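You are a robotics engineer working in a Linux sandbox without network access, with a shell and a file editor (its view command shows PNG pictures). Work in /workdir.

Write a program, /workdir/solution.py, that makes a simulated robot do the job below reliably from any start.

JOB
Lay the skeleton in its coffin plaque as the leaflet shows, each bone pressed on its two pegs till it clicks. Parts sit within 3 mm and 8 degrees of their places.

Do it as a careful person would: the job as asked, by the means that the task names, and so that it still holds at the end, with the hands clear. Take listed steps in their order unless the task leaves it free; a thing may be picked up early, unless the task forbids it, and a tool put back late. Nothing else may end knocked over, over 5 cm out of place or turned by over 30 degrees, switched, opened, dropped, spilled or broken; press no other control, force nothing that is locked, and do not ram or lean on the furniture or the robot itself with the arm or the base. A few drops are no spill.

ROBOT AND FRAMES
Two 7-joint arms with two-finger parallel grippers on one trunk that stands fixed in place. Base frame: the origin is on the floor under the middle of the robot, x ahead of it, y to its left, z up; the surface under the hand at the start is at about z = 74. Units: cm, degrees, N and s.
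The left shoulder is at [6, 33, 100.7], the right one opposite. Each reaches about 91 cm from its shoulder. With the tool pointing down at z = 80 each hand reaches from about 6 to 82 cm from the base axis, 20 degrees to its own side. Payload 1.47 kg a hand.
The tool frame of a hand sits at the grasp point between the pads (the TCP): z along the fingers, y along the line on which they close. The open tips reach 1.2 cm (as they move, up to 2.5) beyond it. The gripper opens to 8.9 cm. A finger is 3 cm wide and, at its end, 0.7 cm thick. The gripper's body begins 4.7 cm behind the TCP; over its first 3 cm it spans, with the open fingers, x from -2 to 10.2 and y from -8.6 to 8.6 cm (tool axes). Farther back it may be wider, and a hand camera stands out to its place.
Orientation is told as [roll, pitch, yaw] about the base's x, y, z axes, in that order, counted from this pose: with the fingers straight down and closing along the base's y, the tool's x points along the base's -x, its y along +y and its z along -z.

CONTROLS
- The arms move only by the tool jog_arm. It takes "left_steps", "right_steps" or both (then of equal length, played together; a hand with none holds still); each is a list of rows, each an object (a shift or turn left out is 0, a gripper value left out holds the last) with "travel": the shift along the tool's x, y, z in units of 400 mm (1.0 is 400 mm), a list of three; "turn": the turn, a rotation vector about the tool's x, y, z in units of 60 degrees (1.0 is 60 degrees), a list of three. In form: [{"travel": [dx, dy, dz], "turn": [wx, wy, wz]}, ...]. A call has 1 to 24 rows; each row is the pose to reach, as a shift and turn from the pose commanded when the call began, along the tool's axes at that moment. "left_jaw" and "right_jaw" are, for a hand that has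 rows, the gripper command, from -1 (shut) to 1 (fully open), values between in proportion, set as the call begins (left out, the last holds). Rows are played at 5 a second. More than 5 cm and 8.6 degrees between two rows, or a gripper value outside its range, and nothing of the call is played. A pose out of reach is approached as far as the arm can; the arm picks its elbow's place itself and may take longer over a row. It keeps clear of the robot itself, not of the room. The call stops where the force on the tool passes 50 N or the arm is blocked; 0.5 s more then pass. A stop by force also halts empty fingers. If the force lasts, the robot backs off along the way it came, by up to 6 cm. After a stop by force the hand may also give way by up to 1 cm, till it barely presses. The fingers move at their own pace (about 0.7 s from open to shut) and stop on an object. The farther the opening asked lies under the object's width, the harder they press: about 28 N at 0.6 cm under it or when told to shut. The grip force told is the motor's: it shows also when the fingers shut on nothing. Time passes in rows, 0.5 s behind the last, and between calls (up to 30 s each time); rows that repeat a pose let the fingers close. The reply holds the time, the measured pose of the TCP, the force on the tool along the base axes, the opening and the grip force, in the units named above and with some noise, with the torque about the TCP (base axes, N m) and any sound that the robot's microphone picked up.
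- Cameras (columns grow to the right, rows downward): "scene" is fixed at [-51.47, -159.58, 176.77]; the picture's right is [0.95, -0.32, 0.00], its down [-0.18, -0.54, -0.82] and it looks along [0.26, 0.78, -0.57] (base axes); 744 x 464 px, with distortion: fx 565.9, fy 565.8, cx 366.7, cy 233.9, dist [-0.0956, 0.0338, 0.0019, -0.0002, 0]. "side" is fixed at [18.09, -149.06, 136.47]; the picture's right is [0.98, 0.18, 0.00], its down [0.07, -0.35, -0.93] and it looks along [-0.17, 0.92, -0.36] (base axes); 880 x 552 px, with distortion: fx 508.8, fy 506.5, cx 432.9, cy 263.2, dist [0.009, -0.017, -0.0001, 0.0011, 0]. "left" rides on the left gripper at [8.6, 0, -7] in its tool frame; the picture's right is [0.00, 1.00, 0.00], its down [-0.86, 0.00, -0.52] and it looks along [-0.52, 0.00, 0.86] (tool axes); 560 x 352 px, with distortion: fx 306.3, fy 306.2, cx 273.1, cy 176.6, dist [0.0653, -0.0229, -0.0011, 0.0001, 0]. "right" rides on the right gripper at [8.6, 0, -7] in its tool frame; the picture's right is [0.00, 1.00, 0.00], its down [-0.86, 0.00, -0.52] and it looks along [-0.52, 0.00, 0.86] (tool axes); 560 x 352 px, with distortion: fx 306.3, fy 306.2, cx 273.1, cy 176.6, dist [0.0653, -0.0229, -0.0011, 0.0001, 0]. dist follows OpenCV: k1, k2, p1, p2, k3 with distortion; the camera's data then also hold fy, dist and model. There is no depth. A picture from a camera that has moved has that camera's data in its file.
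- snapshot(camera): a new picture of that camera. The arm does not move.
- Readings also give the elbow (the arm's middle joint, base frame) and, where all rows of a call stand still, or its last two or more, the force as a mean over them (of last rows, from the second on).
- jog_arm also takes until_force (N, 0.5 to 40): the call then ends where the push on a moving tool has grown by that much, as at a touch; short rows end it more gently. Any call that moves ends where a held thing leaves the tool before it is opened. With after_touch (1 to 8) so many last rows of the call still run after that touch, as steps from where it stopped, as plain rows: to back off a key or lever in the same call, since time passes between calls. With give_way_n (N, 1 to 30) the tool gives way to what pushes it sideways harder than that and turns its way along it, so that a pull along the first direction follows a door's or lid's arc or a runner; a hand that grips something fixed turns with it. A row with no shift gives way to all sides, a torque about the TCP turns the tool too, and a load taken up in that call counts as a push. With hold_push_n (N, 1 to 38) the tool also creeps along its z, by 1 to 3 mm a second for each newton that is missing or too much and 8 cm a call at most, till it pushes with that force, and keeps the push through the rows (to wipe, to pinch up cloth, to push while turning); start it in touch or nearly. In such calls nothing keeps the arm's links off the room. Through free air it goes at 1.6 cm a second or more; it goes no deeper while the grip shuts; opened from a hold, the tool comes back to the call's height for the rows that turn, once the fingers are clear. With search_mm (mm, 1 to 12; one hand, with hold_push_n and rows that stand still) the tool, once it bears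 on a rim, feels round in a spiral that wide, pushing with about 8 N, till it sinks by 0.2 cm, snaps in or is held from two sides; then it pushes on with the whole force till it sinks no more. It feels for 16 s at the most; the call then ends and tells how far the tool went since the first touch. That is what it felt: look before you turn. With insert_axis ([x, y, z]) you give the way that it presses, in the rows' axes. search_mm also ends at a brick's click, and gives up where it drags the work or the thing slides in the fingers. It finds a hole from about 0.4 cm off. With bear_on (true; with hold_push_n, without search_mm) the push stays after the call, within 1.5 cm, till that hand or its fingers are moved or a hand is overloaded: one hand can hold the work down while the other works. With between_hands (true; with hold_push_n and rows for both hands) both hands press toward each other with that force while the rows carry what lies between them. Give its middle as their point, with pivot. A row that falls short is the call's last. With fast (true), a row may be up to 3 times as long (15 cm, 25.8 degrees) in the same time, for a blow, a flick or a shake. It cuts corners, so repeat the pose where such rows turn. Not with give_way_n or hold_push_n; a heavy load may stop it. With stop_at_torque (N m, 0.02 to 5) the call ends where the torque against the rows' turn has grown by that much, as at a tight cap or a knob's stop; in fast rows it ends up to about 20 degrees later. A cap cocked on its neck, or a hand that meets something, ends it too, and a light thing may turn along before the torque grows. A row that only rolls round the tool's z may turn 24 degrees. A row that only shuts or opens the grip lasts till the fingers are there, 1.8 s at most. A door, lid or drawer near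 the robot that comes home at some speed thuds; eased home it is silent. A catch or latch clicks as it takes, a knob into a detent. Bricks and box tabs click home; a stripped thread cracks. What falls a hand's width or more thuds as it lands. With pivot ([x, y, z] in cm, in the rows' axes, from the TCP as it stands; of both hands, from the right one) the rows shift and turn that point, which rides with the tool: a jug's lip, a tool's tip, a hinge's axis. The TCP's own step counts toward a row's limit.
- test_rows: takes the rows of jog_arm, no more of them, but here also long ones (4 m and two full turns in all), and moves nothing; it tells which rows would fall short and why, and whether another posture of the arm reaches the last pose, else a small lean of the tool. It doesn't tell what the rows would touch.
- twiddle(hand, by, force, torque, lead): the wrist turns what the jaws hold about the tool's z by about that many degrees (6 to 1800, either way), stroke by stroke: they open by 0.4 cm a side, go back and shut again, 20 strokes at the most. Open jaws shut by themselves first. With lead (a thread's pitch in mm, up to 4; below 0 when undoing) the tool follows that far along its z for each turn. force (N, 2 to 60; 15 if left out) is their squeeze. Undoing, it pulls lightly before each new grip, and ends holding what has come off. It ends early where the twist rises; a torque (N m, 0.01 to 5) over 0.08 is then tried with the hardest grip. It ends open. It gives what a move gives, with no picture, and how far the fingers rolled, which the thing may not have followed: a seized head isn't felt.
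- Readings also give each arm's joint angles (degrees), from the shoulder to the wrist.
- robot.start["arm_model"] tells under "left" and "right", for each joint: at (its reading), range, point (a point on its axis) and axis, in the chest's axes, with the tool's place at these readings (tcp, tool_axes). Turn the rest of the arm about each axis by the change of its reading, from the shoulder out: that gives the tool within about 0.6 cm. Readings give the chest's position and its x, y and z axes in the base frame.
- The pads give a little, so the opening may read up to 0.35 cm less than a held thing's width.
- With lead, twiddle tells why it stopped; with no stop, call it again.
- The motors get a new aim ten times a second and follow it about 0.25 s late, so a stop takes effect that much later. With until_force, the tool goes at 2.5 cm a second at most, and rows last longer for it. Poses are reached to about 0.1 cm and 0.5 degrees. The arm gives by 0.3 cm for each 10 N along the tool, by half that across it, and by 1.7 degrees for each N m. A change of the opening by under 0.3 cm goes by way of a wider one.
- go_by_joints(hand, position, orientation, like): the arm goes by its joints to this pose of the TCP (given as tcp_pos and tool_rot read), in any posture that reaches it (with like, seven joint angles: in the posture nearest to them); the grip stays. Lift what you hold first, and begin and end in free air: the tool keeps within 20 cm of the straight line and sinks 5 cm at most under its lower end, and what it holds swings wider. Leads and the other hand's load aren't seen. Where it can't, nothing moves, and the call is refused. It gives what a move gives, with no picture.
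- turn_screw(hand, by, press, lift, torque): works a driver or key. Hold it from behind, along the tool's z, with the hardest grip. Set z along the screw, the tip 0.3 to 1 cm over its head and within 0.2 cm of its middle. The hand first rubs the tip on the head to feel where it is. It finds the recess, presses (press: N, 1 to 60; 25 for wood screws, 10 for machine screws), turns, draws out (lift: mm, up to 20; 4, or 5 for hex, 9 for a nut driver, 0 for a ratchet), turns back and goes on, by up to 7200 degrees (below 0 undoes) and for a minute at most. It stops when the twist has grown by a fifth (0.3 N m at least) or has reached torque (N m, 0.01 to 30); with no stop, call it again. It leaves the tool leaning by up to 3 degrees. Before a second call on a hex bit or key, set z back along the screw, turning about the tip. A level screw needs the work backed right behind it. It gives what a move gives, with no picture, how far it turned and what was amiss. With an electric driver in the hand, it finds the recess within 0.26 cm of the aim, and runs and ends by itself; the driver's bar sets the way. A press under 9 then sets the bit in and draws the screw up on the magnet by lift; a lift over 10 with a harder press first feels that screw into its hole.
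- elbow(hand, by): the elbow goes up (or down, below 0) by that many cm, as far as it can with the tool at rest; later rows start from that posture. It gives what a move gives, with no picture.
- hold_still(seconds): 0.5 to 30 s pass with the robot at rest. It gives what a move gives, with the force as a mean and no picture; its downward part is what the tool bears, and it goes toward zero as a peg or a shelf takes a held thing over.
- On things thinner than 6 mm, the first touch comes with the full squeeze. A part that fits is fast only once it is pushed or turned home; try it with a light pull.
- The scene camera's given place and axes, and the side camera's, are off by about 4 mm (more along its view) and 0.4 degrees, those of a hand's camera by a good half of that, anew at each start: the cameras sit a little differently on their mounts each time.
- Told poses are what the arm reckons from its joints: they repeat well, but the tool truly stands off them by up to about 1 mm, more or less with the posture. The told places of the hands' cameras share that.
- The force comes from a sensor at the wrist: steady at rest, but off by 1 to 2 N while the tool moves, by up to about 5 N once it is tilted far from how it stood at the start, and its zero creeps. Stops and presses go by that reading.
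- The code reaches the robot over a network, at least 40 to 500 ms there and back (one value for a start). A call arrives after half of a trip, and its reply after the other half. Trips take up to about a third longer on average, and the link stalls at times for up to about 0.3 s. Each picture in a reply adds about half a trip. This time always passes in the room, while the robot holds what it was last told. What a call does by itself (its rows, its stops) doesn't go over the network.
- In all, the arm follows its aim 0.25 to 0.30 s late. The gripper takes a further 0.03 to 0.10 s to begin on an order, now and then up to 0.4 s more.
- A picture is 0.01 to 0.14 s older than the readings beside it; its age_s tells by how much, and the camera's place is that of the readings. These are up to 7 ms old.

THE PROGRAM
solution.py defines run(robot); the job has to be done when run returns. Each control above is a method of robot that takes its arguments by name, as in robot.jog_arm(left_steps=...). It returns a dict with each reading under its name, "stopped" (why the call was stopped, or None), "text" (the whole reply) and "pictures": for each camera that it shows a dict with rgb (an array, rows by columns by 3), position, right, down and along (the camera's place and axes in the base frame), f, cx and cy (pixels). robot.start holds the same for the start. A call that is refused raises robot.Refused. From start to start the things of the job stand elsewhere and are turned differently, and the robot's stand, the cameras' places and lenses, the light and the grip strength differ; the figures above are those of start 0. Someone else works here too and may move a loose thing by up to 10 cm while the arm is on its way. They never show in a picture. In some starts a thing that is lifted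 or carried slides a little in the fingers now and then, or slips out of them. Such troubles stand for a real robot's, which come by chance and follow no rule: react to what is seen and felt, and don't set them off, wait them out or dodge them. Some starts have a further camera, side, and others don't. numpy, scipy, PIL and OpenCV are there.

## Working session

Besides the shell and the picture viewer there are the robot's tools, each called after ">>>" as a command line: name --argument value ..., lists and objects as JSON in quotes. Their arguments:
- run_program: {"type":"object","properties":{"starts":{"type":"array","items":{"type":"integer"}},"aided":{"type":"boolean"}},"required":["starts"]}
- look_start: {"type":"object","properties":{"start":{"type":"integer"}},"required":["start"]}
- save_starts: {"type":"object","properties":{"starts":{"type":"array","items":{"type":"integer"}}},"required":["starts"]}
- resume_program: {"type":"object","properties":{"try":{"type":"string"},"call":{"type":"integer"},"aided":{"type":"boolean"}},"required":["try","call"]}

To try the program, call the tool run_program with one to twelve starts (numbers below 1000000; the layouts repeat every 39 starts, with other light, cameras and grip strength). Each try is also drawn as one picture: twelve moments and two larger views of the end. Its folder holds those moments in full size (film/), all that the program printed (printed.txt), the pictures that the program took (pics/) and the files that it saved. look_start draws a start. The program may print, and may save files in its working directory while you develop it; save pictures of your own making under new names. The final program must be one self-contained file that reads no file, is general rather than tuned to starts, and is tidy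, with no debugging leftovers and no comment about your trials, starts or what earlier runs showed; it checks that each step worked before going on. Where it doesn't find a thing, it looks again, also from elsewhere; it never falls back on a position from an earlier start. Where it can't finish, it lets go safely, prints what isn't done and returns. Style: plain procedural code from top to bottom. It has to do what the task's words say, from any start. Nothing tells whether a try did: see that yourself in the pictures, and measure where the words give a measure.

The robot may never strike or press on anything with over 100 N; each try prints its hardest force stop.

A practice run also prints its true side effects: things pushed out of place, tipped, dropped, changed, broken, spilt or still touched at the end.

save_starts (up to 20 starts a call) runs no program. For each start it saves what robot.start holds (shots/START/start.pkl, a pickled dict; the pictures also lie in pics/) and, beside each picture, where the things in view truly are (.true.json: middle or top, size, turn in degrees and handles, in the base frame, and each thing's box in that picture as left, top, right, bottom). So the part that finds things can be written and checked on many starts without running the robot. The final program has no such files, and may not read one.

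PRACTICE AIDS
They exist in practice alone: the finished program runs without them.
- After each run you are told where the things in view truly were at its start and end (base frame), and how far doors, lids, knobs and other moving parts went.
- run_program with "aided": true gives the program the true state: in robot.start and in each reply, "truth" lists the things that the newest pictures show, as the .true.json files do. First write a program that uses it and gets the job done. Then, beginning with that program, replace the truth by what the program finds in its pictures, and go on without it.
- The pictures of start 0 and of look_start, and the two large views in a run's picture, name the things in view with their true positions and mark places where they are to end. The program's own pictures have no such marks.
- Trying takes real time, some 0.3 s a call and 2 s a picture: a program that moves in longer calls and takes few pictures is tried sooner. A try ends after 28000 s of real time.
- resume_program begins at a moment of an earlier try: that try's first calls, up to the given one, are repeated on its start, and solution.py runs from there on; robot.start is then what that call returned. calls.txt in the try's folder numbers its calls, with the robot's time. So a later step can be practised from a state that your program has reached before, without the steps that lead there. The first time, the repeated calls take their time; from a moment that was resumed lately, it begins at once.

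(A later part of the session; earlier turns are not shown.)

>>> run_program --starts '[30,31,32,34,35,36,37,38,21,33,9,16]' --aided true

```text
start 30: the program ran to its end; ended at 814 s after 380 calls; force stops 0; side effects: none; picture: runs/015_start30/film.png
truly, at the start (base frame, cm): coffin plaque middle [69.0, 0.7, 75.0], turned -90.0 degrees; flat skeleton ribcage middle [70.2, -27.1, 74.5], turned -33.0 degrees; flat skeleton skull middle [43.8, 0.1, 74.5], turned -67.0 degrees; flat skeleton pelvis middle [46.2, -17.9, 74.5], turned 96.0 degrees; thigh bone middle [53.5, 27.1, 74.5], turned 106.0 degrees; thigh bone middle [80.2, -15.5, 74.5], turned -38.0 degrees; shin bone middle [46.1, 15.6, 74.5], turned -13.0 degrees; shin bone middle [79.6, -24.0, 74.5], turned 54.0 degrees; flat skeleton foot middle [56.3, 14.1, 74.5], turned 59.0 degrees; flat skeleton foot middle [40.6, -24.6, 74.5], turned 17.0 degrees; upper arm bone middle [75.4, 24.9, 74.5], turned -171.0 degrees; upper arm bone middle [62.2, -22.0, 74.5], turned 154.0 degrees; forearm bone middle [80.1, 19.7, 74.5], turned -60.0 degrees; forearm bone middle [65.7, -15.4, 74.5], turned -148.0 degrees; flat skeleton hand middle [62.4, 21.8, 74.5], turned 134.0 degrees; flat skeleton hand middle [73.9, -17.6, 74.5], turned -122.0 degrees
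truly, at the end (base frame, cm): coffin plaque middle [69.2, 0.7, 75.0], turned -90.0 degrees; flat skeleton ribcage middle [74.7, 0.7, 75.8], turned -90.0 degrees; flat skeleton skull middle [79.8, 0.6, 75.8], turned -90.0 degrees; flat skeleton pelvis middle [70.5, 0.7, 75.8], turned -90.0 degrees; thigh bone middle [66.4, 2.6, 75.8], turned 90.0 degrees; thigh bone middle [66.4, -1.2, 75.8], turned -90.0 degrees; shin bone middle [61.5, 2.6, 75.8], turned -90.0 degrees; shin bone middle [61.5, -1.2, 75.8], turned 90.0 degrees; flat skeleton foot middle [57.7, 2.6, 75.8], turned -91.0 degrees; flat skeleton foot middle [57.7, -1.2, 75.8], turned -90.0 degrees; upper arm bone middle [74.9, 6.0, 75.8], turned -90.0 degrees; upper arm bone middle [74.9, -4.6, 75.8], turned 90.0 degrees; forearm bone middle [71.2, 6.0, 75.8], turned -91.0 degrees; forearm bone middle [71.2, -4.6, 75.8], turned -90.0 degrees; flat skeleton hand middle [67.9, 6.0, 75.8], turned -89.0 degrees; flat skeleton hand middle [67.9, -4.6, 75.8], turned -90.0 degrees
All fifteen bones have clicked on their pegs.

start 31: the program ran to its end; ended at 1452 s after 518 calls; force stops 0; side effects: none; picture: runs/015_start31/film.png
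truly, at the start (base frame, cm): coffin plaque middle [68.9, -2.0, 75.0], turned -91.0 degrees; flat skeleton ribcage middle [74.3, -23.5, 74.5], turned -105.0 degrees; flat skeleton skull middle [81.8, -18.1, 74.5], turned 10.0 degrees; flat skeleton pelvis middle [52.5, -18.9, 74.5], turned -27.0 degrees; thigh bone middle [47.2, 18.9, 74.5], turned -150.0 degrees; thigh bone middle [40.7, -26.0, 74.5], turned -121.0 degrees; shin bone middle [59.8, 11.6, 74.5], turned 74.0 degrees; shin bone middle [51.3, -30.8, 74.5], turned 96.0 degrees; flat skeleton foot middle [79.6, 19.9, 74.5], turned -148.0 degrees; flat skeleton foot middle [49.8, -12.9, 74.5], turned 32.0 degrees; upper arm bone middle [71.0, 26.5, 74.5], turned -5.0 degrees; upper arm bone middle [81.5, -31.9, 74.5], turned -46.0 degrees; forearm bone middle [72.2, 15.1, 74.5], turned 20.0 degrees; forearm bone middle [73.5, -17.3, 74.5], turned -58.0 degrees; flat skeleton hand middle [48.8, 7.2, 74.5], turned -9.0 degrees; flat skeleton hand middle [65.3, -20.8, 74.5], turned 9.0 degrees
truly, at the end (base frame, cm): coffin plaque middle [71.5, -3.2, 75.0], turned -92.0 degrees; flat skeleton ribcage middle [77.0, -3.4, 75.8], turned -92.0 degrees; flat skeleton skull middle [47.9, -2.0, 74.5], turned 72.0 degrees; flat skeleton pelvis middle [52.5, -18.9, 74.5], turned -27.0 degrees; thigh bone middle [40.7, -26.0, 74.5], turned -121.0 degrees; shin bone middle [59.8, 11.6, 74.5], turned 74.0 degrees; shin bone middle [51.3, -30.8, 74.5], turned 96.0 degrees; flat skeleton foot middle [79.6, 19.9, 74.5], turned -148.0 degrees; flat skeleton foot middle [49.8, -12.9, 74.5], turned 32.0 degrees; upper arm bone middle [71.0, 26.5, 74.5], turned -5.0 degrees; upper arm bone middle [81.5, -31.9, 74.5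], turned -46.0 degrees; forearm bone middle [72.2, 15.1, 74.5], turned 20.0 degrees; forearm bone middle [73.5, -17.3, 74.5], turned -58.0 degrees; flat skeleton hand middle [48.8, 7.2, 74.5], turned -9.0 degrees; flat skeleton hand middle [65.3, -20.8, 74.5], turned 9.0 degrees; short leg holder middle [64.0, 38.6, 74.7], turned -90.0 degrees
Not laid: skull, pelvis, thigh, thigh, shin, shin, foot, foot, upper arm, upper arm, forearm, forearm, hand, hand

start 32: the program ran to its end; ended at 721 s after 392 calls; force stops 0; side effects: none; picture: runs/015_start32/film.png
truly, at the start (base frame, cm): coffin plaque middle [59.0, -1.0, 75.0], turned -90.0 degrees; flat skeleton ribcage middle [35.6, -24.0, 74.5], turned -71.0 degrees; flat skeleton skull middle [65.4, -16.0, 74.5], turned -88.0 degrees; flat skeleton pelvis middle [72.1, -25.9, 74.5], turned -139.0 degrees; thigh bone middle [30.4, -1.0, 74.5], turned -111.0 degrees; thigh bone middle [52.0, -28.9, 74.5], turned -13.0 degrees; shin bone middle [81.8, 21.8, 74.5], turned 154.0 degrees; shin bone middle [45.0, 11.4, 74.5], turned 45.0 degrees; flat skeleton foot middle [59.8, -17.1, 74.5], turned -59.0 degrees; flat skeleton foot middle [61.4, -23.4, 74.5], turned 41.0 degrees; upper arm bone middle [59.8, 11.8, 74.5], turned -167.0 degrees; upper arm bone middle [63.6, -31.8, 74.5], turned -109.0 degrees; forearm bone middle [62.7, 20.3, 74.5], turned 146.0 degrees; forearm bone middle [55.2, 15.4, 74.5], turned -176.0 degrees; flat skeleton hand middle [74.9, 16.3, 74.5], turned 62.0 degrees; flat skeleton hand middle [42.9, -24.3, 74.5], turned 32.0 degrees
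truly, at the end (base frame, cm): coffin plaque middle [59.0, -1.0, 75.0], turned -90.0 degrees; flat skeleton ribcage middle [64.5, -1.0, 75.8], turned -90.0 degrees; flat skeleton skull middle [69.6, -1.0, 75.8], turned -90.0 degrees; flat skeleton pelvis middle [60.3, -1.0, 75.8], turned -90.0 degrees; thigh bone middle [56.2, 0.9, 75.8], turned -90.0 degrees; thigh bone middle [56.2, -2.9, 75.8], turned -90.0 degrees; shin bone middle [51.3, -2.9, 75.8], turned -90.0 degrees; shin bone middle [51.3, 0.9, 75.8], turned -90.0 degrees; flat skeleton foot middle [47.6, -2.9, 75.8], turned -90.0 degrees; flat skeleton foot middle [47.6, 0.9, 75.8], turned -90.0 degrees; upper arm bone middle [64.7, 4.3, 75.8], turned 90.0 degrees; upper arm bone middle [64.7, -6.3, 75.8], turned -90.0 degrees; forearm bone middle [61.0, -6.3, 75.8], turned 90.0 degrees; forearm bone middle [61.0, 4.3, 75.8], turned 90.0 degrees; flat skeleton hand middle [57.7, 4.3, 75.8], turned -90.0 degrees; flat skeleton hand middle [57.7, -6.3, 75.8], turned -91.0 degrees
All fifteen bones have clicked on their pegs.

start 34: the program ran to its end; ended at 634 s after 368 calls; force stops 0; side effects: none; picture: runs/015_start34/film.png
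truly, at the start (base frame, cm): coffin plaque middle [59.0, 14.0, 75.0], turned -90.0 degrees; flat skeleton ribcage middle [36.2, -3.0, 74.5], turned 82.0 degrees; flat skeleton skull middle [39.4, -14.8, 74.5], turned -31.0 degrees; flat skeleton pelvis middle [48.3, -4.6, 74.5], turned 112.0 degrees; thigh bone middle [59.2, 28.5, 74.5], turned 93.0 degrees; thigh bone middle [70.3, -18.7, 74.5], turned 63.0 degrees; shin bone middle [46.5, 41.0, 74.5], turned 48.0 degrees; shin bone middle [44.6, 30.2, 74.5], turned -155.0 degrees; flat skeleton foot middle [68.4, 32.1, 74.5], turned 32.0 degrees; flat skeleton foot middle [69.0, -3.2, 74.5], turned -179.0 degrees; upper arm bone middle [30.1, 21.9, 74.5], turned -16.0 degrees; upper arm bone middle [65.4, 1.3, 74.5], turned 73.0 degrees; forearm bone middle [38.0, 16.0, 74.5], turned 151.0 degrees; forearm bone middle [61.8, -4.3, 74.5], turned -105.0 degrees; flat skeleton hand middle [57.0, 34.3, 74.5], turned -76.0 degrees; flat skeleton hand middle [68.5, -12.8, 74.5], turned 16.0 degrees
truly, at the end (base frame, cm): coffin plaque middle [59.0, 14.0, 75.0], turned -90.0 degrees; flat skeleton ribcage middle [64.5, 14.0, 75.8], turned -90.0 degrees; flat skeleton skull middle [69.6, 14.0, 75.8], turned -90.0 degrees; flat skeleton pelvis middle [60.3, 14.0, 75.8], turned -90.0 degrees; thigh bone middle [56.2, 15.9, 75.8], turned 90.0 degrees; thigh bone middle [56.2, 12.1, 75.8], turned 90.0 degrees; shin bone middle [51.3, 12.1, 75.8], turned 90.0 degrees; shin bone middle [51.3, 15.9, 75.8], turned -90.0 degrees; flat skeleton foot middle [47.5, 15.9, 75.8], turned -90.0 degrees; flat skeleton foot middle [47.5, 12.1, 75.8], turned -90.0 degrees; upper arm bone middle [64.7, 19.3, 75.8], turned -90.0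 degrees; upper arm bone middle [64.7, 8.7, 75.8], turned 89.0 degrees; forearm bone middle [61.0, 19.3, 75.8], turned -90.0 degrees; forearm bone middle [61.0, 8.7, 75.8], turned -90.0 degrees; flat skeleton hand middle [57.7, 19.3, 75.8], turned -90.0 degrees; flat skeleton hand middle [57.7, 8.7, 75.8], turned -90.0 degrees
All fifteen bones have clicked on their pegs.

start 35: the program ran to its end; ended at 853 s after 400 calls; force stops 0; side effects: none; picture: runs/015_start35/film.png
truly, at the start (base frame, cm): coffin plaque middle [62.4, 0.9, 75.0], turned -98.0 degrees; flat skeleton ribcage middle [54.9, -19.4, 74.5], turned -104.0 degrees; flat skeleton skull middle [63.9, -18.7, 74.5], turned -82.0 degrees; flat skeleton pelvis middle [71.4, -15.2, 74.5], turned 92.0 degrees; thigh bone middle [61.6, 17.8, 74.5], turned -128.0 degrees; thigh bone middle [76.5, -22.2, 74.5], turned -142.0 degrees; shin bone middle [76.5, 15.8, 74.5], turned -179.0 degrees; shin bone middle [43.4, -8.6, 74.5], turned 86.0 degrees; flat skeleton foot middle [74.0, 23.1, 74.5], turned 17.0 degrees; flat skeleton foot middle [67.0, 23.4, 74.5], turned -175.0 degrees; upper arm bone middle [61.9, 24.1, 74.5], turned 34.0 degrees; upper arm bone middle [62.3, -25.7, 74.5], turned -87.0 degrees; forearm bone middle [42.4, 22.6, 74.5], turned -59.0 degrees; forearm bone middle [35.5, -14.6, 74.5], turned -120.0 degrees; flat skeleton hand middle [56.1, 29.9, 74.5], turned -19.0 degrees; flat skeleton hand middle [72.2, -29.2, 74.5], turned 97.0 degrees
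truly, at the end (base frame, cm): coffin plaque middle [62.4, 0.9, 75.0], turned -98.0 degrees; flat skeleton ribcage middle [67.9, 0.1, 75.8], turned -98.0 degrees; flat skeleton skull middle [72.9, -0.6, 75.8], turned -98.0 degrees; flat skeleton pelvis middle [63.7, 0.7, 75.8], turned -98.0 degrees; thigh bone middle [59.9, 3.2, 75.8], turned -98.0 degrees; thigh bone middle [59.4, -0.6, 75.8], turned -99.0 degrees; shin bone middle [55.1, 3.9, 75.8], turned -98.0 degrees; shin bone middle [54.5, 0.1, 75.8], turned 82.0 degrees; flat skeleton foot middle [50.8, 0.6, 75.8], turned -98.0 degrees; flat skeleton foot middle [51.3, 4.4, 75.8], turned -98.0 degrees; upper arm bone middle [68.8, 5.3, 75.8], turned 82.0 degrees; upper arm bone middle [67.3, -5.2, 75.8], turned -99.0 degrees; forearm bone middle [65.2, 5.9, 75.8], turned -98.0 degrees; forearm bone middle [63.7, -4.6, 75.8], turned -98.0 degrees; flat skeleton hand middle [61.9, 6.3, 75.8], turned -98.0 degrees; flat skeleton hand middle [60.4, -4.2, 75.8], turned -98.0 degrees
All fifteen bones have clicked on their pegs.

start 36: the program ran to its end; ended at 721 s after 408 calls; force stops 0; side effects: none; picture: runs/015_start36/film.png
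truly, at the start (base frame, cm): coffin plaque middle [69.2, 14.1, 75.0], turned -89.0 degrees; flat skeleton ribcage middle [62.1, 0.0, 74.5], turned -81.0 degrees; flat skeleton skull middle [53.6, 0.1, 74.5], turned -119.0 degrees; flat skeleton pelvis middle [65.9, -11.2, 74.5], turned 126.0 degrees; thigh bone middle [62.1, 27.8, 74.5], turned -78.0 degrees; thigh bone middle [79.0, -15.1, 74.5], turned 150.0 degrees; shin bone middle [51.4, 24.9, 74.5], turned -9.0 degrees; shin bone middle [51.5, 7.5, 74.5], turned 157.0 degrees; flat skeleton foot middle [65.1, 37.5, 74.5], turned -115.0 degrees; flat skeleton foot middle [68.3, 28.7, 74.5], turned -15.0 degrees; upper arm bone middle [75.4, 35.9, 74.5], turned 81.0 degrees; upper arm bone middle [51.7, -12.9, 74.5], turned 150.0 degrees; forearm bone middle [81.2, 37.4, 74.5], turned 38.0 degrees; forearm bone middle [79.9, -6.5, 74.5], turned -17.0 degrees; flat skeleton hand middle [53.8, 44.1, 74.5], turned -30.0 degrees; flat skeleton hand middle [68.9, -1.9, 74.5], turned -71.0 degrees
truly, at the end (base frame, cm): coffin plaque middle [69.2, 14.1, 75.0], turned -89.0 degrees; flat skeleton ribcage middle [74.7, 14.2, 75.8], turned -89.0 degrees; flat skeleton skull middle [79.8, 14.2, 75.8], turned -89.0 degrees; flat skeleton pelvis middle [70.5, 14.1, 75.8], turned -89.0 degrees; thigh bone middle [66.4, 15.9, 75.8], turned -89.0 degrees; thigh bone middle [66.4, 12.1, 75.8], turned 91.0 degrees; shin bone middle [61.5, 15.9, 75.8], turned -90.0 degrees; shin bone middle [61.5, 12.1, 75.8], turned 91.0 degrees; flat skeleton foot middle [57.8, 12.0, 75.8], turned -90.0 degrees; flat skeleton foot middle [57.7, 15.8, 75.8], turned -90.0 degrees; upper arm bone middle [74.8, 19.5, 75.8], turned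 90.0 degrees; upper arm bone middle [75.0, 8.9, 75.8], turned -89.0 degrees; forearm bone middle [71.1, 19.4, 75.8], turned 90.0 degrees; forearm bone middle [71.3, 8.8, 75.8], turned 91.0 degrees; flat skeleton hand middle [67.8, 19.4, 75.8], turned -88.0 degrees; flat skeleton hand middle [68.0, 8.8, 75.8], turned -89.0 degrees
All fifteen bones have clicked on their pegs.

start 37: the program ran to its end; ended at 916 s after 451 calls; force stops 0; side effects: none; picture: runs/015_start37/film.png
truly, at the start (base frame, cm): coffin plaque middle [69.0, -1.0, 75.0], turned -90.0 degrees; flat skeleton ribcage middle [67.0, -18.0, 74.5], turned -83.0 degrees; flat skeleton skull middle [61.8, -33.2, 74.5], turned 63.0 degrees; flat skeleton pelvis middle [44.2, -12.5, 74.5], turned 152.0 degrees; thigh bone middle [48.1, -0.4, 74.5], turned -52.0 degrees; thigh bone middle [72.6, -25.2, 74.5], turned 86.0 degrees; shin bone middle [69.9, 13.9, 74.5], turned 48.0 degrees; shin bone middle [78.1, -14.1, 74.5], turned 122.0 degrees; flat skeleton foot middle [61.4, 11.6, 74.5], turned 51.0 degrees; flat skeleton foot middle [52.3, -21.0, 74.5], turned -48.0 degrees; upper arm bone middle [78.6, -26.7, 74.5], turned -142.0 degrees; upper arm bone middle [51.1, -6.7, 74.5], turned -84.0 degrees; forearm bone middle [77.1, 23.3, 74.5], turned 170.0 degrees; forearm bone middle [90.8, -30.9, 74.5], turned -58.0 degrees; flat skeleton hand middle [74.6, -19.2, 74.5], turned 16.0 degrees; flat skeleton hand middle [59.0, -17.0, 74.5], turned 114.0 degrees
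truly, at the end (base frame, cm): coffin plaque middle [69.0, -0.5, 75.0], turned -91.0 degrees; flat skeleton ribcage middle [74.5, -0.5, 75.8], turned -91.0 degrees; flat skeleton skull middle [79.6, -0.6, 75.8], turned -91.0 degrees; flat skeleton pelvis middle [70.3, -0.5, 75.8], turned -91.0 degrees; thigh bone middle [66.3, 1.5, 75.8], turned -90.0 degrees; thigh bone middle [66.2, -2.3, 75.8], turned 89.0 degrees; shin bone middle [61.4, 1.5, 75.8], turned 89.0 degrees; shin bone middle [61.3, -2.3, 75.8], turned 89.0 degrees; flat skeleton foot middle [57.6, 1.6, 75.8], turned -91.0 degrees; flat skeleton foot middle [57.5, -2.2, 75.8], turned -91.0 degrees; upper arm bone middle [74.7, -5.8, 75.8], turned -90.0 degrees; upper arm bone middle [74.8, 4.8, 75.8], turned -91.0 degrees; forearm bone middle [71.1, 4.8, 75.8], turned -91.0 degrees; forearm bone middle [71.0, -5.8, 75.8], turned -91.0 degrees; flat skeleton hand middle [67.7, -5.8, 75.8], turned -92.0 degrees; flat skeleton hand middle [67.8, 4.8, 75.8], turned -91.0 degrees
All fifteen bones have clicked on their pegs.

start 38: the program ran to its end; ended at 804 s after 366 calls; force stops 0; side effects: none; picture: runs/015_start38/film.png
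truly, at the start (base frame, cm): coffin plaque middle [59.3, 13.1, 75.0], turned -92.0 degrees; flat skeleton ribcage middle [65.8, -7.3, 74.5], turned -3.0 degrees; flat skeleton skull middle [53.3, -13.1, 74.5], turned -176.0 degrees; flat skeleton pelvis middle [64.8, -22.7, 74.5], turned -85.0 degrees; thigh bone middle [38.0, 25.1, 74.5], turned -136.0 degrees; thigh bone middle [70.7, -17.0, 74.5], turned 38.0 degrees; shin bone middle [60.5, 29.5, 74.5], turned 103.0 degrees; shin bone middle [45.9, -3.8, 74.5], turned 140.0 degrees; flat skeleton foot middle [74.4, 25.8, 74.5], turned 145.0 degrees; flat skeleton foot middle [72.4, -22.9, 74.5], turned 36.0 degrees; upper arm bone middle [41.1, 16.8, 74.5], turned -22.0 degrees; upper arm bone middle [40.0, 0.4, 74.5], turned 167.0 degrees; forearm bone middle [66.7, 27.8, 74.5], turned 147.0 degrees; forearm bone middle [61.0, -13.6, 74.5], turned 19.0 degrees; flat skeleton hand middle [58.8, 38.7, 74.5], turned 11.0 degrees; flat skeleton hand middle [48.5, -21.9, 74.5], turned 2.0 degrees
truly, at the end (base frame, cm): coffin plaque middle [59.3, 13.0, 75.0], turned -92.0 degrees; flat skeleton ribcage middle [64.7, 12.9, 75.8], turned -92.0 degrees; flat skeleton skull middle [69.8, 12.7, 75.8], turned -92.0 degrees; flat skeleton pelvis middle [60.6, 13.0, 75.8], turned -92.0 degrees; thigh bone middle [56.5, 15.0, 75.8], turned 88.0 degrees; thigh bone middle [56.4, 11.2, 75.8], turned 88.0 degrees; shin bone middle [51.6, 15.2, 75.8], turned 88.0 degrees; shin bone middle [51.5, 11.4, 75.8], turned 88.0 degrees; flat skeleton foot middle [47.8, 15.3, 75.8], turned -92.0 degrees; flat skeleton foot middle [47.7, 11.5, 75.8], turned -92.0 degrees; upper arm bone middle [64.8, 7.6, 75.8], turned -92.0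 degrees; upper arm bone middle [65.1, 18.2, 75.8], turned -92.0 degrees; forearm bone middle [61.4, 18.3, 75.8], turned 89.0 degrees; forearm bone middle [61.1, 7.7, 75.8], turned 88.0 degrees; flat skeleton hand middle [58.1, 18.4, 75.8], turned -92.0 degrees; flat skeleton hand middle [57.8, 7.8, 75.8], turned -92.0 degrees
All fifteen bones have clicked on their pegs.

start 21: the program ran to its end; ended at 895 s after 467 calls; force stops 0; side effects: none; picture: runs/015_start21/film.png
truly, at the start (base frame, cm): coffin plaque middle [55.7, 14.9, 75.0], turned -90.0 degrees; flat skeleton ribcage middle [59.1, -4.3, 74.5], turned -84.0 degrees; flat skeleton skull middle [56.2, -13.9, 74.5], turned -129.0 degrees; flat skeleton pelvis middle [67.7, -10.1, 74.5], turned -166.0 degrees; thigh bone middle [37.1, 20.3, 74.5], turned -57.0 degrees; thigh bone middle [47.7, -4.8, 74.5], turned -76.0 degrees; shin bone middle [61.8, 29.2, 74.5], turned -174.0 degrees; shin bone middle [41.8, -2.9, 74.5], turned -158.0 degrees; flat skeleton foot middle [64.1, 42.9, 74.5], turned 102.0 degrees; flat skeleton foot middle [65.8, -19.7, 74.5], turned 175.0 degrees; upper arm bone middle [51.0, 28.8, 74.5], turned -108.0 degrees; upper arm bone middle [70.2, -3.0, 74.5], turned -21.0 degrees; forearm bone middle [51.6, 36.8, 74.5], turned 102.0 degrees; forearm bone middle [38.5, -9.1, 74.5], turned -116.0 degrees; flat skeleton hand middle [54.3, 42.1, 74.5], turned -15.0 degrees; flat skeleton hand middle [49.1, 0.8, 74.5], turned -119.0 degrees
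truly, at the end (base frame, cm): coffin plaque middle [55.6, 14.8, 75.0], turned -90.0 degrees; flat skeleton ribcage middle [61.1, 14.8, 75.8], turned -90.0 degrees; flat skeleton skull middle [66.2, 14.8, 75.8], turned -90.0 degrees; flat skeleton pelvis middle [56.9, 14.8, 75.8], turned -90.0 degrees; thigh bone middle [52.8, 16.7, 75.8], turned -90.0 degrees; thigh bone middle [52.8, 12.9, 75.8], turned -90.0 degrees; shin bone middle [47.9, 16.7, 75.8], turned -90.0 degrees; shin bone middle [47.9, 12.9, 75.8], turned 90.0 degrees; flat skeleton foot middle [44.1, 16.7, 75.8], turned -90.0 degrees; flat skeleton foot middle [44.1, 12.9, 75.8], turned -91.0 degrees; upper arm bone middle [61.3, 20.1, 75.8], turned -90.0 degrees; upper arm bone middle [61.3, 9.5, 75.8], turned -89.0 degrees; forearm bone middle [57.6, 20.1, 75.8], turned 90.0 degrees; forearm bone middle [57.6, 9.5, 75.8], turned -90.0 degrees; flat skeleton hand middle [54.3, 20.1, 75.8], turned -90.0 degrees; flat skeleton hand middle [54.3, 9.5, 75.8], turned -89.0 degrees
All fifteen bones have clicked on their pegs.

start 33: the program ran to its end; ended at 789 s after 413 calls; force stops 0; side effects: none; picture: runs/015_start33/film.png
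truly, at the start (base frame, cm): coffin plaque middle [56.2, 13.5, 75.0], turned 176.0 degrees; flat skeleton ribcage middle [34.8, -15.0, 74.5], turned 165.0 degrees; flat skeleton skull middle [38.0, 6.2, 74.5], turned 81.0 degrees; flat skeleton pelvis middle [69.5, -11.1, 74.5], turned -9.0 degrees; thigh bone middle [66.2, 32.6, 74.5], turned -140.0 degrees; thigh bone middle [78.4, -16.1, 74.5], turned 29.0 degrees; shin bone middle [48.9, 32.0, 74.5], turned -20.0 degrees; shin bone middle [34.1, 14.4, 74.5], turned -161.0 degrees; flat skeleton foot middle [59.9, 31.0, 74.5], turned 68.0 degrees; flat skeleton foot middle [61.7, -17.7, 74.5], turned -8.0 degrees; upper arm bone middle [34.9, 23.7, 74.5], turned -72.0 degrees; upper arm bone middle [69.6, -3.1, 74.5], turned -27.0 degrees; forearm bone middle [41.8, 12.8, 74.5], turned -131.0 degrees; forearm bone middle [37.1, -6.0, 74.5], turned 120.0 degrees; flat skeleton hand middle [69.2, 40.9, 74.5], turned -132.0 degrees; flat skeleton hand middle [57.3, -9.4, 74.5], turned -33.0 degrees
truly, at the end (base frame, cm): coffin plaque middle [56.7, 13.5, 75.0], turned 176.0 degrees; flat skeleton ribcage middle [56.3, 8.1, 75.8], turned 176.0 degrees; flat skeleton skull middle [56.0, 3.0, 75.8], turned 176.0 degrees; flat skeleton pelvis middle [56.6, 12.2, 75.8], turned 176.0 degrees; thigh bone middle [58.8, 16.2, 75.8], turned 176.0 degrees; thigh bone middle [55.0, 16.5, 75.8], turned 176.0 degrees; shin bone middle [59.1, 21.1, 75.8], turned 176.0 degrees; shin bone middle [55.3, 21.4, 75.8], turned 176.0 degrees; flat skeleton foot middle [59.4, 24.9, 75.8], turned 176.0 degrees; flat skeleton foot middle [55.6, 25.1, 75.8], turned 177.0 degrees; upper arm bone middle [51.0, 8.2, 75.8], turned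 -5.0 degrees; upper arm bone middle [61.6, 7.5, 75.8], turned -4.0 degrees; forearm bone middle [51.3, 11.9, 75.8], turned 177.0 degrees; forearm bone middle [61.8, 11.2, 75.8], turned 176.0 degrees; flat skeleton hand middle [51.5, 15.2, 75.8], turned 176.0 degrees; flat skeleton hand middle [62.1, 14.5, 75.8], turned 176.0 degrees
All fifteen bones have clicked on their pegs.

start 9: the program ran to its end; ended at 1203 s after 524 calls; force stops 0; side effects: none; picture: runs/015_start9/film.png
truly, at the start (base frame, cm): coffin plaque middle [59.2, -5.2, 75.0], turned -89.0 degrees; flat skeleton ribcage middle [58.6, -32.6, 74.5], turned -85.0 degrees; flat skeleton skull middle [34.2, -25.6, 74.5], turned 27.0 degrees; flat skeleton pelvis middle [65.7, -23.8, 74.5], turned 67.0 degrees; thigh bone middle [70.6, 20.2, 74.5], turned -64.0 degrees; thigh bone middle [71.0, -29.9, 74.5], turned 90.0 degrees; shin bone middle [38.9, -12.5, 74.5], turned 136.0 degrees; shin bone middle [50.3, -30.2, 74.5], turned 28.0 degrees; flat skeleton foot middle [49.8, 15.6, 74.5], turned -138.0 degrees; flat skeleton foot middle [38.6, -4.2, 74.5], turned 143.0 degrees; upper arm bone middle [65.5, 11.7, 74.5], turned -4.0 degrees; upper arm bone middle [53.6, -21.1, 74.5], turned 5.0 degrees; forearm bone middle [48.7, 8.9, 74.5], turned -145.0 degrees; forearm bone middle [59.6, -20.0, 74.5], turned 40.0 degrees; flat skeleton hand middle [61.8, 21.4, 74.5], turned 31.0 degrees; flat skeleton hand middle [45.1, -24.7, 74.5], turned 139.0 degrees
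truly, at the end (base frame, cm): coffin plaque middle [55.1, -0.5, 75.0], turned -90.0 degrees; flat skeleton ribcage middle [60.6, -0.5, 75.8], turned -91.0 degrees; flat skeleton skull middle [65.7, -0.6, 75.8], turned -90.0 degrees; flat skeleton pelvis middle [56.4, -0.5, 75.8], turned -90.0 degrees; thigh bone middle [52.3, 1.4, 75.8], turned -90.0 degrees; thigh bone middle [52.3, -2.4, 75.8], turned 90.0 degrees; shin bone middle [47.4, -2.4, 75.8], turned 90.0 degrees; shin bone middle [47.4, 1.4, 75.8], turned 90.0 degrees; flat skeleton foot middle [43.6, 1.4, 75.8], turned -91.0 degrees; flat skeleton foot middle [43.6, -2.4, 75.8], turned -90.0 degrees; upper arm bone middle [60.8, 4.8, 75.8], turned 89.0 degrees; upper arm bone middle [60.8, -5.8, 75.8], turned -90.0 degrees; forearm bone middle [57.1, 4.8, 75.8], turned 90.0 degrees; forearm bone middle [57.1, -5.8, 75.8], turned 89.0 degrees; flat skeleton hand middle [53.8, 4.8, 75.8], turned -90.0 degrees; flat skeleton hand middle [53.8, -5.8, 75.8], turned -91.0 degrees
All fifteen bones have clicked on their pegs.

start 16: the program ran to its end; ended at 1190 s after 587 calls; force stops 0; side effects: none; picture: runs/015_start16/film.png
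truly, at the start (base frame, cm): coffin plaque middle [64.0, -1.0, 75.0], turned -90.0 degrees; flat skeleton ribcage middle [45.2, -20.7, 74.5], turned 145.0 degrees; flat skeleton skull middle [47.1, -32.5, 74.5], turned 73.0 degrees; flat skeleton pelvis middle [54.3, -26.5, 74.5], turned -110.0 degrees; thigh bone middle [68.4, 26.2, 74.5], turned 89.0 degrees; thigh bone middle [72.2, -21.7, 74.5], turned -170.0 degrees; shin bone middle [39.4, 18.1, 74.5], turned 61.0 degrees; shin bone middle [77.0, -13.9, 74.5], turned 127.0 degrees; flat skeleton foot middle [39.2, 4.4, 74.5], turned 55.0 degrees; flat skeleton foot middle [63.1, -26.4, 74.5], turned 66.0 degrees; upper arm bone middle [66.1, 15.5, 74.5], turned 19.0 degrees; upper arm bone middle [56.7, -32.9, 74.5], turned -73.0 degrees; forearm bone middle [55.7, 22.1, 74.5], turned 32.0 degrees; forearm bone middle [68.8, -30.2, 74.5], turned -84.0 degrees; flat skeleton hand middle [43.0, 11.0, 74.5], turned -106.0 degrees; flat skeleton hand middle [52.3, -18.4, 74.5], turned -35.0 degrees
truly, at the end (base frame, cm): coffin plaque middle [62.8, -1.0, 75.0], turned -89.0 degrees; flat skeleton ribcage middle [68.3, -0.9, 75.8], turned -90.0 degrees; flat skeleton skull middle [73.4, -0.9, 75.8], turned -89.0 degrees; flat skeleton pelvis middle [64.1, -1.0, 75.8], turned -90.0 degrees; thigh bone middle [60.0, 0.9, 75.8], turned 91.0 degrees; thigh bone middle [60.0, -2.9, 75.8], turned 90.0 degrees; shin bone middle [55.1, 0.8, 75.8], turned -90.0 degrees; shin bone middle [55.1, -3.0, 75.8], turned 90.0 degrees; flat skeleton foot middle [51.3, 0.8, 75.8], turned -90.0 degrees; flat skeleton foot middle [51.3, -3.0, 75.8], turned -90.0 degrees; upper arm bone middle [68.4, 4.4, 75.8], turned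 90.0 degrees; upper arm bone middle [68.5, -6.2, 75.8], turned -90.0 degrees; forearm bone middle [64.7, 4.3, 75.8], turned 90.0 degrees; forearm bone middle [64.8, -6.3, 75.8], turned -89.0 degrees; flat skeleton hand middle [61.4, 4.3, 75.8], turned -90.0 degrees; flat skeleton hand middle [61.5, -6.3, 75.8], turned -90.0 degrees
All fifteen bones have clicked on their pegs.
```

```bash
cd /workdir; cat runs/015_start31/log.txt | cut -c1-330 | head -150
```

```text
#22 edge -36.50
#32 calibrate right [28,14,22,29,23] [0.03, -0.06, -0.38, 0.08, 0.07, 0.1, 68.89, -1.9, 73.94, -90.67] felt 74.02 res [0.08,0.09,0.19,0.12,0.16]
#44 calibrate left [10,28,15,29,23,8] [-0.14, -0.08, -0.6, 0.2, 0.22, 0.13, 68.88, -1.99, 74.09, -90.73] felt 74.06 res [0.22,0.17,0.16,0.19,0.20,14.56]
#46 plaque [71.29, -3.15] -91.20 was [69.54, -3.15] -91.82
#56 calibrate left [30,22,21] [-0.06, -0.13, -0.52, 0.17, 0.07, -0.04, 71.52, -3.27, 74.0, -91.63] felt 73.99 res [0.17,0.22,0.15]
#56 bones [[thigh,0.96],[foot,0.92],[pelvis,0.88],[hand,0.96],[shin,0.95],[forearm,0.95],[ribcage,0.93],[upper arm,0.97],[skull,0.92],[thigh,0.97],[shin,0.98],[hand,0.97],[forearm,0.98],[upper arm,0.98],[foot,0.98],[thigh,0.70]]
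#56 PLAN ribcage hand=right turn=0 lean=18 slot=[ribcage,[0,5.50]] cost=13.02 flip=0 [74.36, -23.46] t 119.00
#60 close look ribcage 0.91 [74.26, -23.44] -104.80 was [74.36, -23.46] print 0.94
#62 touch True 73.99
#66 gripped ribcage like 0.93 moved [-0.01, -0.03] 0.16 w 4.81 true [[0.05,-0.05,0.11,0,0]]
#69 hover ribcage like 0.93 moved [0.0, -0.0] 0.00 w 4.81 true [[0.01,-0.04,0.04,0,0]]
#69 pegs 14 [0.01, 0.01] 0.03 [71.5, -3.19] -91.69
#72 probe [0,0] [-0.04, -0.02] 0.28 False 
#73 pressed [-0.06, -0.03, 0.05, 0.02, 0.17] [1.30,1.00,0.80] snap 4.81 aim [-0.04, 0.0]
#76 sits ribcage True 0.90 0.00 [-0.01, -0.01]
#76 NO PLAN skull 0 1
#84 NO PLAN skull 1 1
#86 plaque [71.71, -3.15] -92.20 was [71.5, -3.19] -91.69
#90 fallen fits [[0.93,[81.82, -18.01, 74.57],True],[0.73,[81.76, -18.09, 75.11],True],[0.64,[89.96, -21.62, 77.02],True]]
#90 fallen skull 2 [81.82, -18.01, 74.57] normal [-0.07, -0.08, 0.99] votes [1.30,0] true [[[81.80,-18.10,74.50],0]]
#90 RESCUE hand=right pose=[81.96, -17.99, 76.87, 10.17, 22.0] width=4.47 overlap=0.65 way=[right,1,-1] slope=0.07 lean=10 tilt=7.47 cost=15.17
#93 rescue grip False [-0.06, -0.02, 0.01, -0.23, -0.1]
#95 rescue held 4.40 True
#111 fallen fits [[0.90,[47.94, -1.89, 74.55],True],[0.54,[48.01, -1.9, 75.16],True],[0.41,[48.14, -1.15, 74.6],True]]
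#111 fallen skull 4 [47.94, -1.89, 74.55] normal [-0.01, 0.01, 1.0] votes [2.37,0] true [[[47.90,-1.90,74.50],0]]
#111 RESCUE hand=right pose=[48.58, -2.11, 76.73, -18.96, 10.0] width=4.41 overlap=0.64 way=[right,1,-1] slope=0.01 lean=10 tilt=0.61 cost=7.94
#114 rescue grip False [0.0, -0.08, 0.04, 0.24, -0.1]
#116 rescue held 4.40 True
#132 fallen fits [[0.89,[47.97, -1.91, 74.53],True],[0.63,[48.07, -1.88, 74.85],True],[0.32,[48.14, -1.24, 74.29],True]]
#132 fallen skull 4 [47.97, -1.91, 74.53] normal [0.01, 0.03, 1.0] votes [2.35,0] true [[[48.00,-2.00,74.50],0]]
#132 RESCUE hand=right pose=[48.19, -1.27, 76.73, 71.2, 10.0] width=4.20 overlap=0.67 way=[right,0,1] slope=0.00 lean=10 tilt=1.60 cost=8.10
#135 rescue grip False [0.02, -0.0, 0.02, -0.22, 0.0]
#137 rescue held 4.22 True
#153 fallen fits [[0.91,[48.02, -1.87, 74.55],True],[0.63,[48.09, -1.86, 74.86],True],[0.37,[48.76, -2.11, 74.72],True]]
#153 fallen skull 4 [48.02, -1.87, 74.55] normal [0.01, -0.01, 1.0] votes [2.37,0] true [[[48.00,-1.90,74.50],0]]
#153 RESCUE hand=right pose=[48.66, -2.1, 76.75, -19.6, 10.0] width=4.21 overlap=0.65 way=[right,0,1] slope=0.01 lean=10 tilt=0.77 cost=7.98
#156 rescue grip False [-0.03, -0.06, -0.04, 0.15, -0.1]
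#158 rescue held 4.22 True
#174 fallen fits [[0.91,[48.13, -1.96, 74.53],True],[0.58,[48.18, -1.9, 74.89],True],[0.34,[48.76, -2.02, 74.52],True]]
#174 fallen skull 4 [48.13, -1.96, 74.53] normal [0.0, 0.01, 1.0] votes [2.37,0] true [[[48.10,-2.00,74.50],0]]
#174 RESCUE hand=right pose=[48.34, -1.32, 76.72, 72.0, 10.0] width=4.40 overlap=0.66 way=[right,1,1] slope=0.00 lean=10 tilt=0.80 cost=7.70
#177 rescue grip False [0.01, -0.03, -0.02, 0.0, 0.1]
#179 rescue held 4.40 True
#195 fallen fits [[0.92,[47.96, -1.94, 74.57],True],[0.63,[47.97, -1.99, 74.93],True],[0.42,[47.73, -2.67, 74.62],True]]
#195 fallen skull 4 [47.96, -1.94, 74.57] normal [0.0, 0.01, 1.0] votes [2.40,0] true [[[47.90,-2.00,74.50],0]]
#195 RESCUE hand=right pose=[48.18, -1.31, 76.78, 71.2, 10.0] width=4.20 overlap=0.66 way=[right,0,-1] slope=0.00 lean=10 tilt=0.80 cost=7.73
#198 rescue grip False [-0.05, -0.01, -0.08, -0.12, 0.1]
#200 rescue held 4.22 True
#211 travel short right 0 [46.75, 0.04, 89.05, 121.43, -5.0] True [46.84, 0.03, 89.06, 121.39, -4.7] None [165.40,-31.00,-115.80,108.10,-36.30,63.90,-56.70]
#219 fallen fits [[0.91,[47.94, -1.95, 74.54],True],[0.55,[48.01, -1.99, 75.01],True],[0.34,[47.24, -1.7, 75.15],True]]
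#219 fallen skull 4 [47.94, -1.95, 74.54] normal [-0.0, -0.01, 1.0] votes [2.38,0] true [[[47.90,-2.00,74.50],0]]
#219 RESCUE hand=right pose=[48.15, -1.31, 76.75, 72.0, 10.0] width=4.40 overlap=0.64 way=[right,1,-1] slope=0.00 lean=10 tilt=0.40 cost=7.53
#222 rescue grip False [0.03, 0.03, -0.03, 0.24, 0.2]
#224 rescue held 4.40 True
#240 fallen fits [[0.90,[47.86, -1.83, 74.54],True],[0.67,[47.92, -1.87, 74.82],True],[0.41,[48.06, -1.07, 74.6],True]]
#240 fallen skull 4 [47.86, -1.83, 74.54] normal [-0.01, 0.01, 1.0] votes [2.39,0] true [[[47.80,-1.90,74.50],0]]
#240 RESCUE hand=right pose=[48.04, -1.89, 76.73, -18.68, 10.0] width=4.41 overlap=0.75 way=[right,1,-1] slope=0.01 lean=10 tilt=0.63 cost=7.88
#244 rescue grip False [-0.08, 0.02, -0.06, 0.03, 0.0]
#246 rescue held 4.40 True
#262 fallen fits [[0.91,[48.14, -1.94, 74.53],True],[0.42,[48.44, -1.25, 74.52],True],[0.34,[48.3, -1.92, 75.0],True]]
#262 fallen skull 4 [48.14, -1.94, 74.53] normal [0.0, 0.01, 1.0] votes [2.37,0] true [[[48.10,-2.00,74.50],0]]
#262 RESCUE hand=right pose=[48.36, -1.31, 76.75, 70.7, 10.0] width=4.20 overlap=0.65 way=[right,0,1] slope=0.00 lean=10 tilt=0.46 cost=7.61
#266 rescue grip False [0.04, 0.03, 0.02, 0.05, -0.3]
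#268 rescue held 4.22 True
#276 NO PLAN skull 2 0
#278 plaque [71.71, -3.27] -91.40 was [71.5, -3.19] -91.69
#282 fallen fits [[0.46,[77.19, -3.32, 78.63],True],[0.43,[77.68, -3.4, 77.48],False],[0.39,[69.15, -9.22, 78.54],True]]
#290 fallen fits [[0.32,[78.65, -12.42, 76.86],True],[0.30,[78.52, -12.47, 76.87],True],[0.28,[64.65, -10.08, 75.78],False]]
#298 fallen fits [[0.33,[63.8, -8.37, 77.12],True],[0.29,[64.36, -9.29, 76.94],True],[0.28,[64.77, -8.37, 77.58],True]]
#302 fallen fits [[0.53,[86.3, -2.12, 75.51],True],[0.51,[86.35, -1.7, 75.19],False],[0.50,[84.93, -1.62, 77.12],True]]
#302 fallen skull 2 [86.3, -2.12, 75.51] normal [-1.0, -0.04, -0.07] votes [-0.08,0] true []
#302 RESCUE None
#302 NO PLAN skull 3 0
#310 NO PLAN skull 4 1
#311 travel short right 0 [40.67, -20.11, 95.26, -9.0, 12.0] True [40.65, -19.98, 95.17, -9.24, 12.2] None [156.10,36.50,-136.10,146.70,24.90,52.10,11.80]
#321 NO PLAN skull 5 1
#323 plaque [71.71, -3.2] -92.40 was [71.5, -3.19] -91.69
#331 fallen fits [[0.91,[47.92, -1.87, 74.54],True],[0.58,[47.95, -1.85, 74.96],True],[0.40,[48.63, -2.18, 74.56],True]]
#331 fallen skull 4 [47.92, -1.87, 74.54] normal [-0.02, -0.0, 1.0] votes [2.37,0] true [[[47.90,-1.90,74.50],0]]
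#331 RESCUE hand=right pose=[48.55, -2.09, 76.75, -18.8, 10.0] width=4.21 overlap=0.64 way=[right,0,1] slope=0.01 lean=10 tilt=0.79 cost=8.00
#334 rescue grip False [0.05, 0.02, 0.01, 0.37, 0.2]
#336 rescue held 4.22 True
#352 fallen fits [[0.92,[47.93, -1.94, 74.53],True],[0.66,[47.98, -2.0, 74.86],True],[0.37,[48.58, -2.16, 74.49],True]]
#352 fallen skull 4 [47.93, -1.94, 74.53] normal [-0.0, -0.01, 1.0] votes [2.39,0] true [[[47.90,-2.00,74.50],0]]
#352 RESCUE hand=right pose=[48.14, -1.29, 76.73, 71.65, 10.0] width=4.40 overlap=0.64 way=[right,1,1] slope=0.00 lean=10 tilt=0.52 cost=7.67
#355 rescue grip False [0.03, 0.03, -0.0, -0.09, 0.2]
#357 rescue held 4.40 True
#373 fallen fits [[0.91,[47.95, -1.9, 74.53],True],[0.64,[47.91, -1.85, 74.83],True],[0.41,[47.74, -2.59, 74.57],True]]
#373 fallen skull 4 [47.95, -1.9, 74.53] normal [-0.0, 0.01, 1.0] votes [2.37,0] true [[[47.90,-1.90,74.50],0]]
#373 RESCUE hand=right pose=[48.17, -1.26, 76.75, 71.03, 10.0] width=4.20 overlap=0.65 way=[right,0,-1] slope=0.00 lean=10 tilt=0.56 cost=7.76
#376 rescue grip False [-0.01, -0.06, 0.05, 0.1, 0.0]
#378 rescue held 4.22 True
#394 fallen fits [[0.92,[47.97, -1.85, 74.55],True],[0.54,[48.02, -1.86, 75.05],True],[0.35,[47.29, -1.62, 75.11],True]]
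#394 fallen skull 4 [47.97, -1.85, 74.55] normal [0.01, 0.01, 1.0] votes [2.37,0] true [[[48.00,-1.90,74.50],0]]
#394 RESCUE hand=right pose=[48.18, -1.21, 76.73, 71.9, 10.0] width=4.41 overlap=0.66 way=[right,1,-1] slope=0.01 lean=10 tilt=1.05 cost=8.12
#398 rescue grip False [0.0, -0.02, 0.02, 0.44, 0.2]
#400 rescue held 4.40 True
#416 fallen fits [[0.91,[48.0, -1.87, 74.53],True],[0.63,[48.03, -1.93, 74.85],True],[0.38,[48.2, -1.08, 74.58],True]]
#416 fallen skull 4 [48.0, -1.87, 74.53] normal [-0.01, -0.0, 1.0] votes [2.38,0] true [[[48.00,-1.90,74.50],0]]
#416 RESCUE hand=right pose=[48.64, -2.09, 76.72, -18.41, 10.0] width=4.41 overlap=0.64 way=[right,1,-1] slope=0.01 lean=10 tilt=0.39 cost=7.80
#419 rescue grip False [0.02, -0.0, -0.06, 0.01, -0.0]
#421 rescue held 4.40 True
#437 fallen fits [[0.90,[47.96, -1.88, 74.55],True],[0.54,[48.02, -1.88, 75.09],True],[0.36,[48.11, -1.95, 75.13],True]]
#437 fallen skull 4 [47.96, -1.88, 74.55] normal [0.0, 0.0, 1.0] votes [2.36,0] true [[[47.90,-1.90,74.50],0]]
#437 RESCUE hand=right pose=[48.16, -1.24, 76.79, 72.0, 10.0] width=4.20 overlap=0.64 way=[right,0,1] slope=0.00 lean=10 tilt=0.00 cost=7.35
#440 rescue grip False [0.01, 0.0, -0.02, -0.08, 0.2]
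#442 rescue held 4.22 True
#453 travel short right 0 [46.75, 0.04, 89.05, 121.43, -5.0] True [46.76, -0.0, 89.04, 121.49, -4.5] None [160.50,-38.10,-107.40,107.50,-44.10,68.40,-52.00]
#461 fallen fits [[0.91,[47.95, -1.9, 74.53],True],[0.58,[48.04, -1.88, 75.0],True],[0.36,[48.47, -2.07, 74.19],False]]
#461 fallen skull 4 [47.95, -1.9, 74.53] normal [0.0, 0.0, 1.0] votes [2.37,0] true [[[47.90,-1.90,74.50],0]]
#461 RESCUE hand=right pose=[47.56, -1.76, 76.77, -19.6, 10.0] width=4.20 overlap=0.63 way=[right,0,1] slope=0.00 lean=10 tilt=0.00 cost=7.35
#464 rescue grip False [-0.0, -0.01, 0.07, -0.12, 0.2]
#466 rescue held 4.22 True
#482 fallen fits [[0.92,[48.07, -1.91, 74.51],True],[0.59,[48.16, -1.89, 74.99],True],[0.38,[48.82, -2.18, 74.64],True]]
#482 fallen skull 4 [48.07, -1.91, 74.51] normal [0.02, 0.01, 1.0] votes [2.39,0] true [[[48.10,-1.90,74.50],0]]
#482 RESCUE hand=right pose=[48.29, -1.27, 76.71, 71.2, 10.0] width=4.41 overlap=0.65 way=[right,1,1] slope=0.01 lean=10 tilt=0.81 cost=8.26
#485 rescue grip False [-0.03, 0.05, -0.01, 0.23, -0.2]
#487 rescue held 4.40 True
#503 fallen fits [[0.92,[47.92, -1.95, 74.58],True],[0.66,[47.88, -1.96, 74.84],True],[0.42,[47.67, -2.64, 74.57],True]]
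#503 fallen skull 4 [47.92, -1.95, 74.58] normal [0.0, 0.0, 1.0] votes [2.39,0] true [[[47.90,-2.00,74.50],0]]
#503 RESCUE hand=right pose=[48.13, -1.32, 76.82, 71.2, 10.0] width=4.20 overlap=0.64 way=[right,0,-1] slope=0.00 lean=10 tilt=0.00 cost=7.35
#506 rescue grip False [0.02, -0.02, -0.03, -0.18, -0.1]
#508 rescue held 4.22 True
#516 NO PLAN skull 6 0
```

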